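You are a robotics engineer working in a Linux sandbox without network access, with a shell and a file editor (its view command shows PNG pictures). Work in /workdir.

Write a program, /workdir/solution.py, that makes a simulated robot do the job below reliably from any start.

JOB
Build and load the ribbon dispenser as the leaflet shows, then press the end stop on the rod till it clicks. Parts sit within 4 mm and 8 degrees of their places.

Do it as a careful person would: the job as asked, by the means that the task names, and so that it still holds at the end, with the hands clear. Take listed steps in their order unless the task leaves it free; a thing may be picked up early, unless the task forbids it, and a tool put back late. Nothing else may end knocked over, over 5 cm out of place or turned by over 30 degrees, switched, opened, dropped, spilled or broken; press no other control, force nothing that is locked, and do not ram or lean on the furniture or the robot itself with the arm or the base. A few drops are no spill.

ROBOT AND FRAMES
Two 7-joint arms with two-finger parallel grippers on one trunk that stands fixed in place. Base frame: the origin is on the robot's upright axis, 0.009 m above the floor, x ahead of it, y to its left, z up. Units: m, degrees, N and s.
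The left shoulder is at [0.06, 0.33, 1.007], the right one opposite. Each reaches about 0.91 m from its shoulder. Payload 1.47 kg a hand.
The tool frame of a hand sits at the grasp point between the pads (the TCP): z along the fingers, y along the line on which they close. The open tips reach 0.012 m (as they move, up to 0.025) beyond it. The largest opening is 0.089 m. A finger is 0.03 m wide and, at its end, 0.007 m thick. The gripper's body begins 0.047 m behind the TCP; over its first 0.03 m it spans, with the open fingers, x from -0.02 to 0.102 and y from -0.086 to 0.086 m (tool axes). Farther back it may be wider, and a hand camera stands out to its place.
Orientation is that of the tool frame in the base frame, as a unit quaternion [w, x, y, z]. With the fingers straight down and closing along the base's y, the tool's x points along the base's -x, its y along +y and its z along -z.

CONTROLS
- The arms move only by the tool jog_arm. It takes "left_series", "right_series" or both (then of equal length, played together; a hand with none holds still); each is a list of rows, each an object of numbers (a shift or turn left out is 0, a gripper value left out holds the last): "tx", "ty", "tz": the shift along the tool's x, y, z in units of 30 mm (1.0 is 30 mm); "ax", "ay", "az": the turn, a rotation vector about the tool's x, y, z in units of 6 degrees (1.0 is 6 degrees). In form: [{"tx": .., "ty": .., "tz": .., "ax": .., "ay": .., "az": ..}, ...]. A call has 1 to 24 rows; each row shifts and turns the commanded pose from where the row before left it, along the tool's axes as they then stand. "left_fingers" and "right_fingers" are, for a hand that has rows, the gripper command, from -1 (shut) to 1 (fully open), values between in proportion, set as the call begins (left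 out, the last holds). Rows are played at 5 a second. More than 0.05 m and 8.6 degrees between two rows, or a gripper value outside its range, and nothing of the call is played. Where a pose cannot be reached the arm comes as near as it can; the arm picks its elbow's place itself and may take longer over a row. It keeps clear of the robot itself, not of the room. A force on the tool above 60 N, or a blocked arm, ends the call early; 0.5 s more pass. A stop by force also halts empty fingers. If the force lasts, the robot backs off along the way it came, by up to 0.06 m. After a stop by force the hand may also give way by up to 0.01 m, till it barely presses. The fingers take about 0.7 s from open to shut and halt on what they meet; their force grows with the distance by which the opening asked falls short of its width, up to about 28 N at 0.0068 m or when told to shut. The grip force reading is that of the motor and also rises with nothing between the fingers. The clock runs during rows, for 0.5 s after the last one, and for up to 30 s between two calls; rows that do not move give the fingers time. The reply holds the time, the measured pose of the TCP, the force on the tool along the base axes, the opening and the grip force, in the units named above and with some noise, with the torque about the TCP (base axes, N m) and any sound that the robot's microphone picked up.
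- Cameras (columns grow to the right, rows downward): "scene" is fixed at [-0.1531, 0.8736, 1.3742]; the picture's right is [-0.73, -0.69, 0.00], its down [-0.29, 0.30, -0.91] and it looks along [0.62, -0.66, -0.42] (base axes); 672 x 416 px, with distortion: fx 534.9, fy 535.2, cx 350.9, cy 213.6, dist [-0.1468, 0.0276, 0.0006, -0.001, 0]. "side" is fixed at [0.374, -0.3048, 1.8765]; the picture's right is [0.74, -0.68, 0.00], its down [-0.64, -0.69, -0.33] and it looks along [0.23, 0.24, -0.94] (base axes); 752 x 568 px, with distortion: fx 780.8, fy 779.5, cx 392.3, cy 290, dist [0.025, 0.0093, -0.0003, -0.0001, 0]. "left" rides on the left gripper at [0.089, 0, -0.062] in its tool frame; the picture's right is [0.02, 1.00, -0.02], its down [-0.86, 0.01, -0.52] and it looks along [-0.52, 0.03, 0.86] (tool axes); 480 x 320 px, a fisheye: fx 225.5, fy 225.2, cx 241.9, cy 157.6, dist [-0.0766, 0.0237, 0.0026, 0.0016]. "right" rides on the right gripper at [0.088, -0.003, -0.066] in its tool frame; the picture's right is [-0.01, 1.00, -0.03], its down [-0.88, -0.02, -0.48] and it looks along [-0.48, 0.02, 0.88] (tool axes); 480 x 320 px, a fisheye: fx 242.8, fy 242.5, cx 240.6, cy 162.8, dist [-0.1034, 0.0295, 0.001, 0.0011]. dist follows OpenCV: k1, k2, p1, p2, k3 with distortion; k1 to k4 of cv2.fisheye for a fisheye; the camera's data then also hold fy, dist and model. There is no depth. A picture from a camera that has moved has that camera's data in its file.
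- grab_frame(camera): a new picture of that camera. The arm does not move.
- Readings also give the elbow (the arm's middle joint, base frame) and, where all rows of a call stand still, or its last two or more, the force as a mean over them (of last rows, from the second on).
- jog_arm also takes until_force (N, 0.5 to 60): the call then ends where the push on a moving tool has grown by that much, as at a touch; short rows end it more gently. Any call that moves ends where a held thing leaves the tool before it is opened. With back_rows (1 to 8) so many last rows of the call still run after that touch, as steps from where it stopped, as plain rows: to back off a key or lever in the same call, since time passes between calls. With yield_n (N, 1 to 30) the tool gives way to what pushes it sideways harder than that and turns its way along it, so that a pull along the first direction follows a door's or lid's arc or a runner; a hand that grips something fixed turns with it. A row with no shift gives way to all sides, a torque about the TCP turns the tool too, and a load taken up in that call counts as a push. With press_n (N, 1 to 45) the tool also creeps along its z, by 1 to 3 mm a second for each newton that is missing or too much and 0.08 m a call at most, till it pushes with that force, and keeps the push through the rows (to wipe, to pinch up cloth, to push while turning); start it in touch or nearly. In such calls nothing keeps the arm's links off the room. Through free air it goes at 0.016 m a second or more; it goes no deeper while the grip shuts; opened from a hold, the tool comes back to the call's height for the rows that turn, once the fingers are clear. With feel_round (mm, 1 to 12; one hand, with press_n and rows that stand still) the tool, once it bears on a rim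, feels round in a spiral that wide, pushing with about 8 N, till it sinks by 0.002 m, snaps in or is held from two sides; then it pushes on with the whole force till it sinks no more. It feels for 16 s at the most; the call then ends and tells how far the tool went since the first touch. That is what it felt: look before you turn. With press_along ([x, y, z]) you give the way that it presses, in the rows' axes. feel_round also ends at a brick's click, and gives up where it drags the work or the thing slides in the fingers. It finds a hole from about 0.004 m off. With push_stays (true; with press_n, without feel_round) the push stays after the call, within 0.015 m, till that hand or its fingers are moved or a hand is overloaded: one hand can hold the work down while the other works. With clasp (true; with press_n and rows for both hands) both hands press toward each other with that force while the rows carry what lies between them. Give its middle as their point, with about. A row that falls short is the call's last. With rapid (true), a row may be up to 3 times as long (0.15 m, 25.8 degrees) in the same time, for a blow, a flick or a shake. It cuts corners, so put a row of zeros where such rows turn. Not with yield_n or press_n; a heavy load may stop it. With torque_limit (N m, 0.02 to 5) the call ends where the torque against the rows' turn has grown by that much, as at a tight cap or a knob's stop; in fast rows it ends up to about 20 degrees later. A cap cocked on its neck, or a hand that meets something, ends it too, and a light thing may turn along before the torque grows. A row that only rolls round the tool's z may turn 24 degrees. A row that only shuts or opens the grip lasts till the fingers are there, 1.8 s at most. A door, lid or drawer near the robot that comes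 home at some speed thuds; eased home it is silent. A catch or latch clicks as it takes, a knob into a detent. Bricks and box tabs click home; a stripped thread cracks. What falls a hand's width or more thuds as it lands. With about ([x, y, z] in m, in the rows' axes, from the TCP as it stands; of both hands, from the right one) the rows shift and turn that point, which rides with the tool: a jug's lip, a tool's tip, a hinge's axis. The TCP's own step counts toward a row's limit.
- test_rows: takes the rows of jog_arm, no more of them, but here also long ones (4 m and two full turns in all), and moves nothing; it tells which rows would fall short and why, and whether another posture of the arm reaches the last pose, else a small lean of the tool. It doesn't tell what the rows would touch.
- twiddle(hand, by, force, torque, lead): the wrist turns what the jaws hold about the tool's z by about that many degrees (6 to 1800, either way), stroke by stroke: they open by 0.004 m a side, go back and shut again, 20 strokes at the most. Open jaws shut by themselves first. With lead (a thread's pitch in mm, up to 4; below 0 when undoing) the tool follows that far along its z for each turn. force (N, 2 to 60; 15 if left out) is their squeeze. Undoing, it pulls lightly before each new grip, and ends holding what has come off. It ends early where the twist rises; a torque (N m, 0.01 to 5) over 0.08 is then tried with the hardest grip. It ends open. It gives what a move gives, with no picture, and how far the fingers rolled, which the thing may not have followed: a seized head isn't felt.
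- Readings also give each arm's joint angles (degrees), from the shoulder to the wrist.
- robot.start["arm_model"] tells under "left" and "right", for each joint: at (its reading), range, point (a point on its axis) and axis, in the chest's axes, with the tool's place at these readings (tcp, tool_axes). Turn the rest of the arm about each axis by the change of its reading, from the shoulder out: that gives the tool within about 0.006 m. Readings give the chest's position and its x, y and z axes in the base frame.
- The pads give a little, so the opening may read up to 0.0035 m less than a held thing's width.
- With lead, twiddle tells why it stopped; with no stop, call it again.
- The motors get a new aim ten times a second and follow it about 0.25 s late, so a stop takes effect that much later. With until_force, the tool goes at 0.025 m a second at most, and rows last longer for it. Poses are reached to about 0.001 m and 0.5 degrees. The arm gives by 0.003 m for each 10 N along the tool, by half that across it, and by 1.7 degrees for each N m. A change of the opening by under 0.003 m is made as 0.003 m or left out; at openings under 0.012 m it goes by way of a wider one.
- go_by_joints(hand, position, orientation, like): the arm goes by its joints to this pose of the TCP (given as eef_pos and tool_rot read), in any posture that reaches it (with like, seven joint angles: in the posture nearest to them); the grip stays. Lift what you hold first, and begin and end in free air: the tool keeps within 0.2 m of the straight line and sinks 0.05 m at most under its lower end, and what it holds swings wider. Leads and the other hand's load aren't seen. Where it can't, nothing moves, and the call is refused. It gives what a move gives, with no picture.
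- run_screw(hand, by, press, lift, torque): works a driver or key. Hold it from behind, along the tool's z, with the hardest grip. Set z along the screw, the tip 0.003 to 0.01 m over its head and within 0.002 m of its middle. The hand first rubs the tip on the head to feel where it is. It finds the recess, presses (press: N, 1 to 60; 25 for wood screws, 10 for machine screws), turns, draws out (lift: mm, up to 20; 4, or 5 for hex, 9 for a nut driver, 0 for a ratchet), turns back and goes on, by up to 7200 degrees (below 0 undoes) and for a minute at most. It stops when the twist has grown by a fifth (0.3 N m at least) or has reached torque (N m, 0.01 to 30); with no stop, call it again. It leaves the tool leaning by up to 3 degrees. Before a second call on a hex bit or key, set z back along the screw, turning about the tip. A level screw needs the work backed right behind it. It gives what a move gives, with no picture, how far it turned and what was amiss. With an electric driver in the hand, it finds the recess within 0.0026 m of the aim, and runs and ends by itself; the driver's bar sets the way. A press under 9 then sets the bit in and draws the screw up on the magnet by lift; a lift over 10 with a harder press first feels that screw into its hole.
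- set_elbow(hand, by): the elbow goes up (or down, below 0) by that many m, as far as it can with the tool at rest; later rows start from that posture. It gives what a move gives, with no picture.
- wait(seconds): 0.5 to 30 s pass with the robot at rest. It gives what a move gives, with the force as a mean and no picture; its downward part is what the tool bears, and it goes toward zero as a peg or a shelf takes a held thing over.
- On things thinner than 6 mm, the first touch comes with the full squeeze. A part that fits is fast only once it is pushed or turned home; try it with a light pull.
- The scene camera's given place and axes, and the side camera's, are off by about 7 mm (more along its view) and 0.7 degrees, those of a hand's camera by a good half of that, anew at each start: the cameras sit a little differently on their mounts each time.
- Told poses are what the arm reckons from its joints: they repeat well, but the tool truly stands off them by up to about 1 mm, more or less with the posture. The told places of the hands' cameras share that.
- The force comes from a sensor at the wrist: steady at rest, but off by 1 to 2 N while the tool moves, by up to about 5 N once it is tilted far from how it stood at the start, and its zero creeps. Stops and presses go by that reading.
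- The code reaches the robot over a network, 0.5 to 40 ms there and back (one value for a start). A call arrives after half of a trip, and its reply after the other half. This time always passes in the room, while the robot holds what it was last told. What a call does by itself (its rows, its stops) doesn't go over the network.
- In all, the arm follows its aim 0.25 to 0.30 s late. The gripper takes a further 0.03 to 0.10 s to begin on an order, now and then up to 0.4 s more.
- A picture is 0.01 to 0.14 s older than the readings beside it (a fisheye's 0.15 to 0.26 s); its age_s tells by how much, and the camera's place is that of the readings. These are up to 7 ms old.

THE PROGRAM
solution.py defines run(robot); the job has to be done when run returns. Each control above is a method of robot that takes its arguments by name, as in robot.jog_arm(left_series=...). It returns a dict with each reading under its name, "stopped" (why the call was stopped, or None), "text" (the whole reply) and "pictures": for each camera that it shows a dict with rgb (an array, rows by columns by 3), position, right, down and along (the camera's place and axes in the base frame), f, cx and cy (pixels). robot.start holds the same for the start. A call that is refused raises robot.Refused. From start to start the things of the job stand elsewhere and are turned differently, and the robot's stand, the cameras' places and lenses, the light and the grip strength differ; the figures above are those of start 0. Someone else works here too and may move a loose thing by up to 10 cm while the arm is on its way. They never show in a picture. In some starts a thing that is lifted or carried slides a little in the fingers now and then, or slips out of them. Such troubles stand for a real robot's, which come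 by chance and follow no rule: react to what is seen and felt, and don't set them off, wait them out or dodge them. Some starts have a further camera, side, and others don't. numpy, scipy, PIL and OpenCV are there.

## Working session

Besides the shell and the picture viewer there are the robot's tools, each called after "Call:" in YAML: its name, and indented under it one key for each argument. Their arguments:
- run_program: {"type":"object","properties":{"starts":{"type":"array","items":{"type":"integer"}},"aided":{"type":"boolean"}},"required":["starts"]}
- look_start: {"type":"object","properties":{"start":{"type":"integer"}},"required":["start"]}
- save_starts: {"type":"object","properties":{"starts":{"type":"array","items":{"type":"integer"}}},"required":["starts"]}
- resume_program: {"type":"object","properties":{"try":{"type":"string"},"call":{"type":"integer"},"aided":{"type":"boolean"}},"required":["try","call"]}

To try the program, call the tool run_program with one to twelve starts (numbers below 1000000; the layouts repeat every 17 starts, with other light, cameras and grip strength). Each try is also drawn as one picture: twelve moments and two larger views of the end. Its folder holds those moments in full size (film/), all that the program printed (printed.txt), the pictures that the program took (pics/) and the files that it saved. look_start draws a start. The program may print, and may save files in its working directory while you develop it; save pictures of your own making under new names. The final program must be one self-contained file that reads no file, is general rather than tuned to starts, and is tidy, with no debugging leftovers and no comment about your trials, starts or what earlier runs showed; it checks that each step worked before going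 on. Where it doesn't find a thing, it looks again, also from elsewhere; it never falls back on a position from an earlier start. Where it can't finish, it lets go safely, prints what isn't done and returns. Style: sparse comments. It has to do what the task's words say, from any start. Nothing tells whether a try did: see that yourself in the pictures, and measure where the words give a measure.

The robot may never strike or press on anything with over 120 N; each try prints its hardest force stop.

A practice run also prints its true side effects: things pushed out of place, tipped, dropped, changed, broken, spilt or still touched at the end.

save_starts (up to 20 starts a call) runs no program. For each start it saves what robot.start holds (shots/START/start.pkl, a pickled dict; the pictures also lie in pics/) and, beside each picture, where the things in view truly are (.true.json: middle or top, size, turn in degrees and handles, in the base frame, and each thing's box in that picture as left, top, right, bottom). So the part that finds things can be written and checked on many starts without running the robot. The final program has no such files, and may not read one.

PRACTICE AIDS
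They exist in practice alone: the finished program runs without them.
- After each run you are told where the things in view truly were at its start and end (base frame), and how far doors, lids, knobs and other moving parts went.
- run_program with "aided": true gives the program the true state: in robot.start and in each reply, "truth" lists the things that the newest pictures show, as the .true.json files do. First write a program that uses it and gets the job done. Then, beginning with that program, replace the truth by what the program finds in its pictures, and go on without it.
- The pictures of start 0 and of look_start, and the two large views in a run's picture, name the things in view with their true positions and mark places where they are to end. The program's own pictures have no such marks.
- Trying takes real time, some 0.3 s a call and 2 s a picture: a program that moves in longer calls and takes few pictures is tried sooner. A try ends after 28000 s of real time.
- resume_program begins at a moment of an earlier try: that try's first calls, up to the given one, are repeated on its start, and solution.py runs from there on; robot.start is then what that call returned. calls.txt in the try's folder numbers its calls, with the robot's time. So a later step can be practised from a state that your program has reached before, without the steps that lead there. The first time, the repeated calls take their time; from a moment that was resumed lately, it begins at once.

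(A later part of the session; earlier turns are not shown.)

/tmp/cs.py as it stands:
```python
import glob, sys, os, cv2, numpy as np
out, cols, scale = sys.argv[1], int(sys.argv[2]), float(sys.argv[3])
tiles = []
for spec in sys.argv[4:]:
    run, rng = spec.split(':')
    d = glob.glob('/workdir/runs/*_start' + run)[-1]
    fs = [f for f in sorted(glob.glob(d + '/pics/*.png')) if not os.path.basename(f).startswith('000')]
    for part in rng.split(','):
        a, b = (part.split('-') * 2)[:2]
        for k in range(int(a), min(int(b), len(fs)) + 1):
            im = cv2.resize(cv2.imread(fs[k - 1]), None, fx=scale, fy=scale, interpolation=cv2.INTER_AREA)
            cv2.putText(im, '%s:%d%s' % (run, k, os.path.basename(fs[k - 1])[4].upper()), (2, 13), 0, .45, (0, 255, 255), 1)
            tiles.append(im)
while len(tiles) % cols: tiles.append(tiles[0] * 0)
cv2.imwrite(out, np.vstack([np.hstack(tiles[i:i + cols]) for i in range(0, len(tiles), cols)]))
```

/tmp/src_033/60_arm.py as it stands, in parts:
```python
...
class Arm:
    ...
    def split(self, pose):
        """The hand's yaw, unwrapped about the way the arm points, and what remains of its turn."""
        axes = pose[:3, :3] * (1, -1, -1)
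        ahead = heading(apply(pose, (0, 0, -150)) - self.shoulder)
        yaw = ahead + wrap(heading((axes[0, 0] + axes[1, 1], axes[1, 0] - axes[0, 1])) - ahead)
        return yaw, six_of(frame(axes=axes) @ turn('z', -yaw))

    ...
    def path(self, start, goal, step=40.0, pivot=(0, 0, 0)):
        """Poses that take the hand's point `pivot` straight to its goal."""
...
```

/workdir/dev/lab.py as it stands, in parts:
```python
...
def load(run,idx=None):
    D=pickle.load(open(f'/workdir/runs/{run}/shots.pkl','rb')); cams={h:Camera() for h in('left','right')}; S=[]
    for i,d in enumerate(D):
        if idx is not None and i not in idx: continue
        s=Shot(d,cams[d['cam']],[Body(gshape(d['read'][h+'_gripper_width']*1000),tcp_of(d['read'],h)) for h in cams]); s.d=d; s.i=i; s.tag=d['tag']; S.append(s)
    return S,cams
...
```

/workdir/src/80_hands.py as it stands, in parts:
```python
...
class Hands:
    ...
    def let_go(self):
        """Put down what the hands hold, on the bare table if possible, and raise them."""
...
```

View /workdir/v/lf.png

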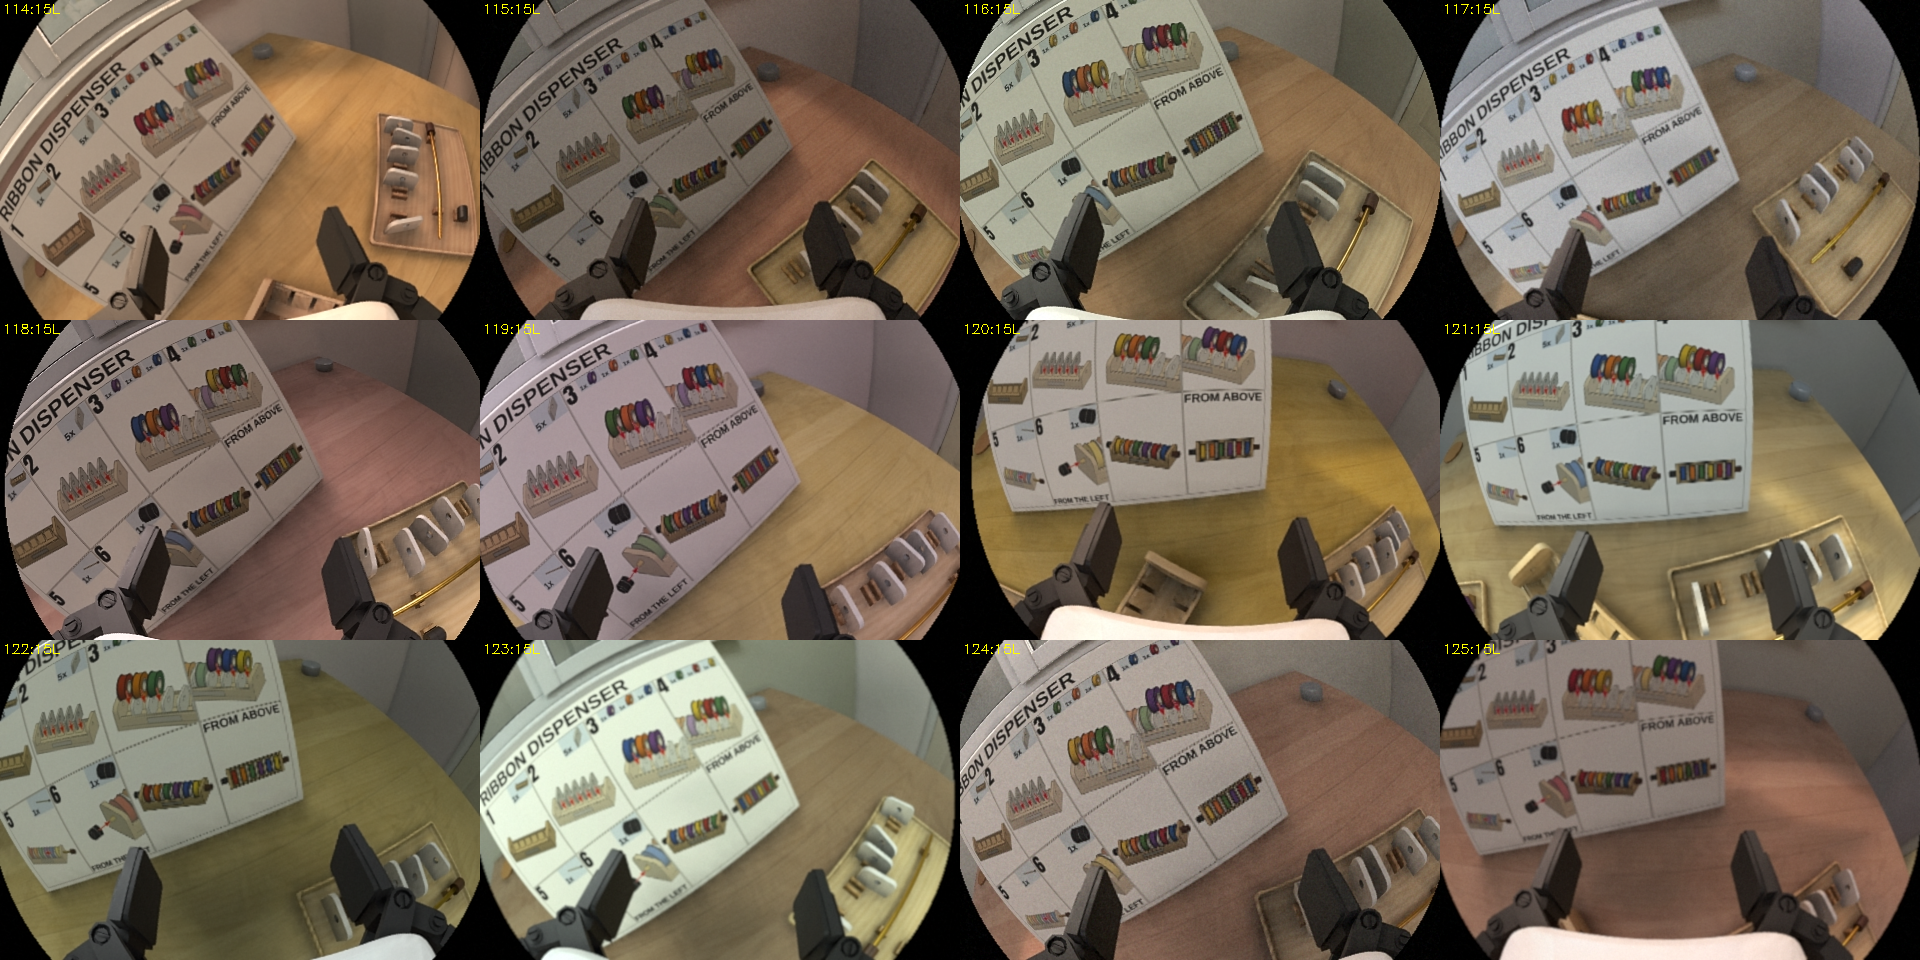

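View /workdir/v/c3.png

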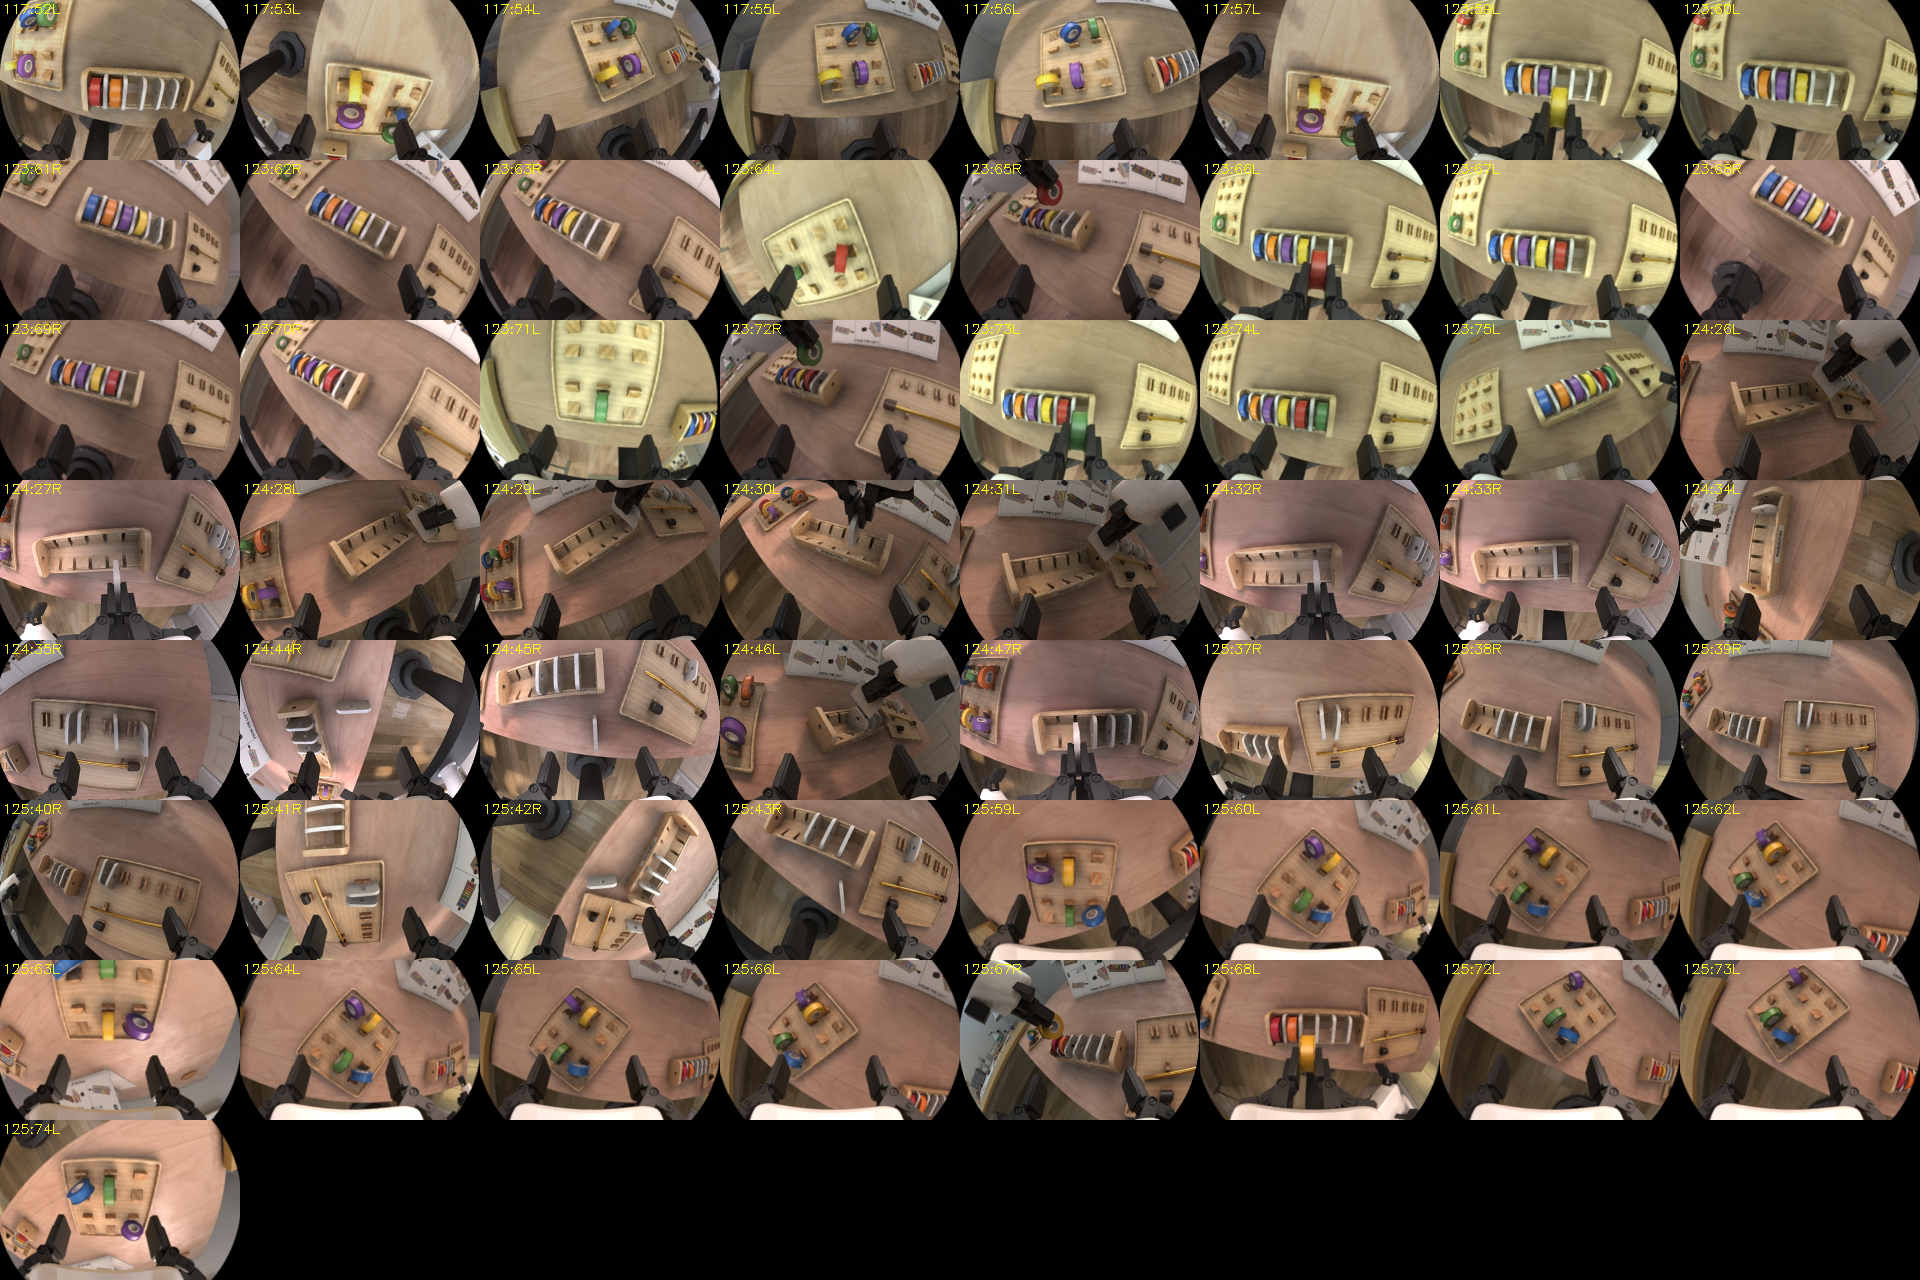

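```bash
cd /workdir; python - <<'E'
import glob, json, os, numpy as np
for d in sorted(glob.glob('runs/034_*')):
    fs=[f for f in sorted(glob.glob(d+'/pics/*.json')) if not os.path.basename(f).startswith('000')]
    C=[l.split() for l in open(d+'/calls.txt')]; g=[i for i,c in enumerate(C) if c[3]=='grab_frame']
    J=[json.load(open(f)) for f in fs]; cam=[os.path.basename(f)[4] for f in fs]
    # let_go() starts with the only wait that no picture follows
    tr=[sum(k<i for k in g) for i,c in enumerate(C) if c[3]=='wait' and (i+1==len(C) or C[i+1][3]!='grab_frame')]
    out=[];k=20
    while k<len(fs)-2:
        P=[np.array(j['position'])+.25*np.array(j['along']) for j in J[k:k+3]]
        if len(set(cam[k:k+3]))==1 and np.ptp(P,axis=0).max()<.07 and np.ptp([j['position'] for j in J[k:k+3]],axis=0).max()>.08 and g[k+2]-g[k]<11:
            out.append((k+1,g[k]-g[k-1])); k+=3
        else: k+=1
    print(d[-3:],'troubles after picture',tr,'| re-looks (picture, calls before)',out,'| lowest camera',round(min(j['position'][2] for j in J),3))
E
```

```text
114 troubles after picture [] | re-looks (picture, calls before) [] | lowest camera 0.833
115 troubles after picture [] | re-looks (picture, calls before) [] | lowest camera 0.841
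116 troubles after picture [] | re-looks (picture, calls before) [] | lowest camera 0.844
117 troubles after picture [] | re-looks (picture, calls before) [(53, 5)] | lowest camera 0.855
118 troubles after picture [] | re-looks (picture, calls before) [] | lowest camera 0.84
119 troubles after picture [] | re-looks (picture, calls before) [] | lowest camera 0.83
120 troubles after picture [] | re-looks (picture, calls before) [(86, 17)] | lowest camera 0.843
121 troubles after picture [] | re-looks (picture, calls before) [(87, 17)] | lowest camera 0.838
122 troubles after picture [] | re-looks (picture, calls before) [(84, 15)] | lowest camera 0.843
123 troubles after picture [] | re-looks (picture, calls before) [(68, 7), (92, 16)] | lowest camera 0.833
124 troubles after picture [] | re-looks (picture, calls before) [(28, 5)] | lowest camera 0.856
125 troubles after picture [37, 59, 70] | re-looks (picture, calls before) [(39, 4)] | lowest camera 0.836
```

```bash
cd /workdir; python - <<'E'
C=[l.split() for l in open('runs/034_start125/calls.txt')]; g=[i for i,c in enumerate(C) if c[3]=='grab_frame']
for k in (33,37,55,59,63,70,74):
    print(k,' '.join('%s%.1f'%(C[i][3][0],float(C[i][1])-float(C[i-1][1])) for i in range(g[k-1]+1,g[k]+1)))
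E
python /tmp/cs.py v/c4.png 4 0.9 125:33,37,38,41,59,60,61,63,70,71,72,74
```

```text
33 j1.5 j1.1 j2.0 j1.8 j1.3 j5.4 j0.8 j0.8 w1.1 g0.0
37 j2.2 j1.4 j0.9 j1.0 j1.7 j1.0 w1.5 j1.4 j1.4 j0.9 g2.3 j1.3 w1.2 g0.0
55 j2.3 j1.3 j1.0 j1.0 j1.7 j2.0 j1.4 j5.8 j0.9 j0.9 j0.7 w1.2 g0.0
59 j2.3 j1.3 j1.8 j1.8 j1.6 w1.5 j1.3 j1.4 j1.0 g1.9 j1.0 w1.1 g0.0
63 j1.1 g3.8 j0.8 w1.1 g0.1
70 j2.3 j1.3 j1.0 j1.0 j1.7 j1.6 j1.2 w1.5 j1.4 j1.4 j0.8 g2.4 j0.8 w1.1 g0.1
74 j1.4 j1.4 j1.8 j1.5 j1.4 j6.7 j4.5 j0.8 j0.8 w1.1 g0.0
```

View /workdir/v/c4.png

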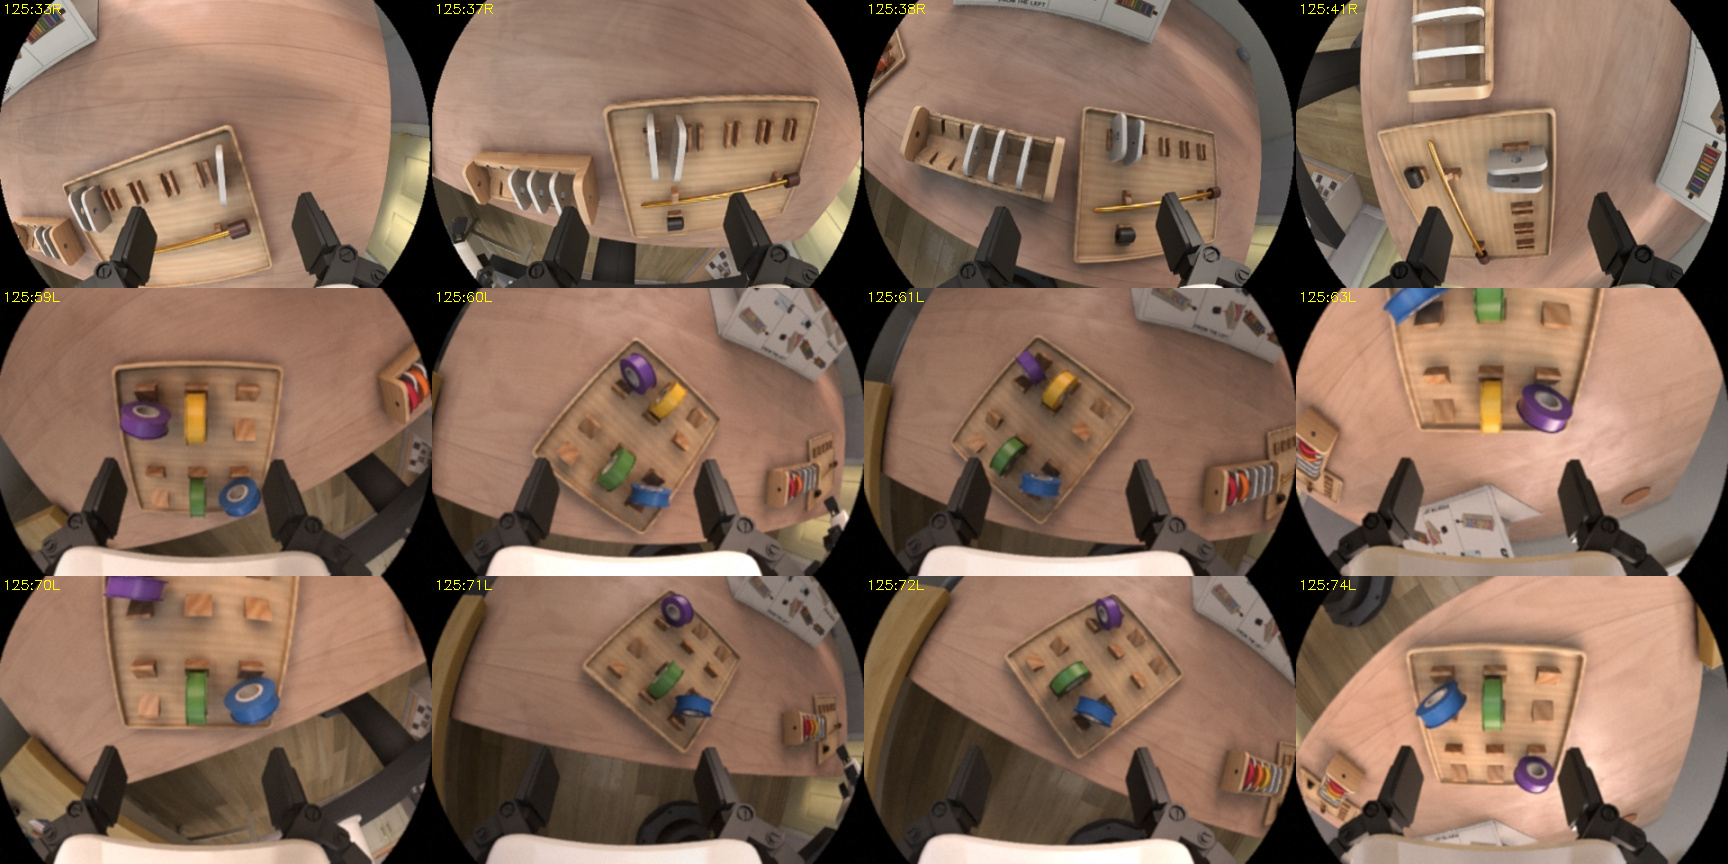

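View /workdir/runs/034_start125/film.png

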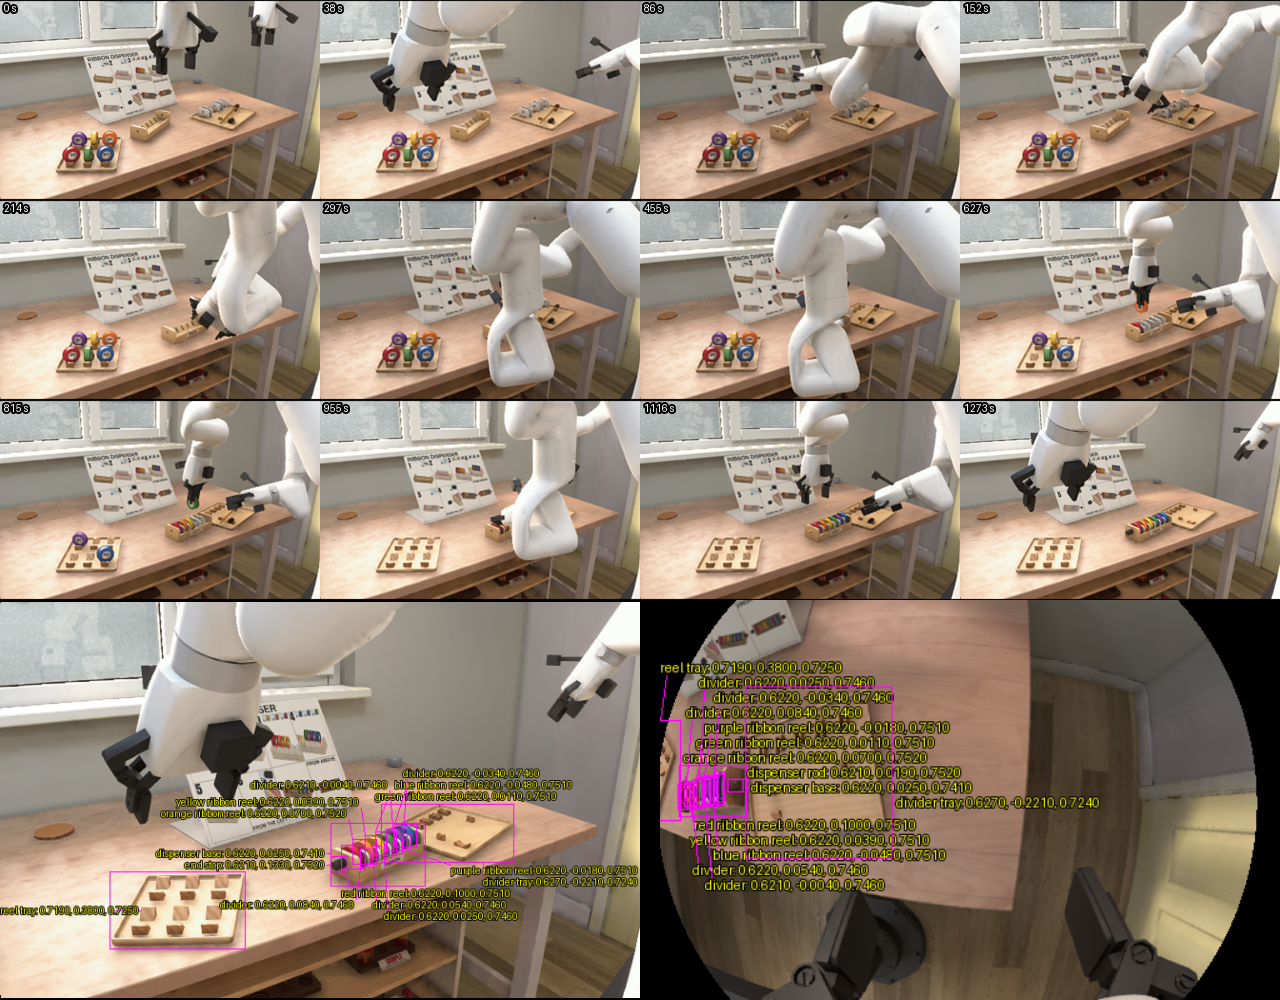

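```bash
cd /workdir; cmp solution.py runs/034_start125/solution.py && cmp solution.py /tmp/final_v3.py && echo "solution.py is the tested version"
```

```text
solution.py is the tested version
```

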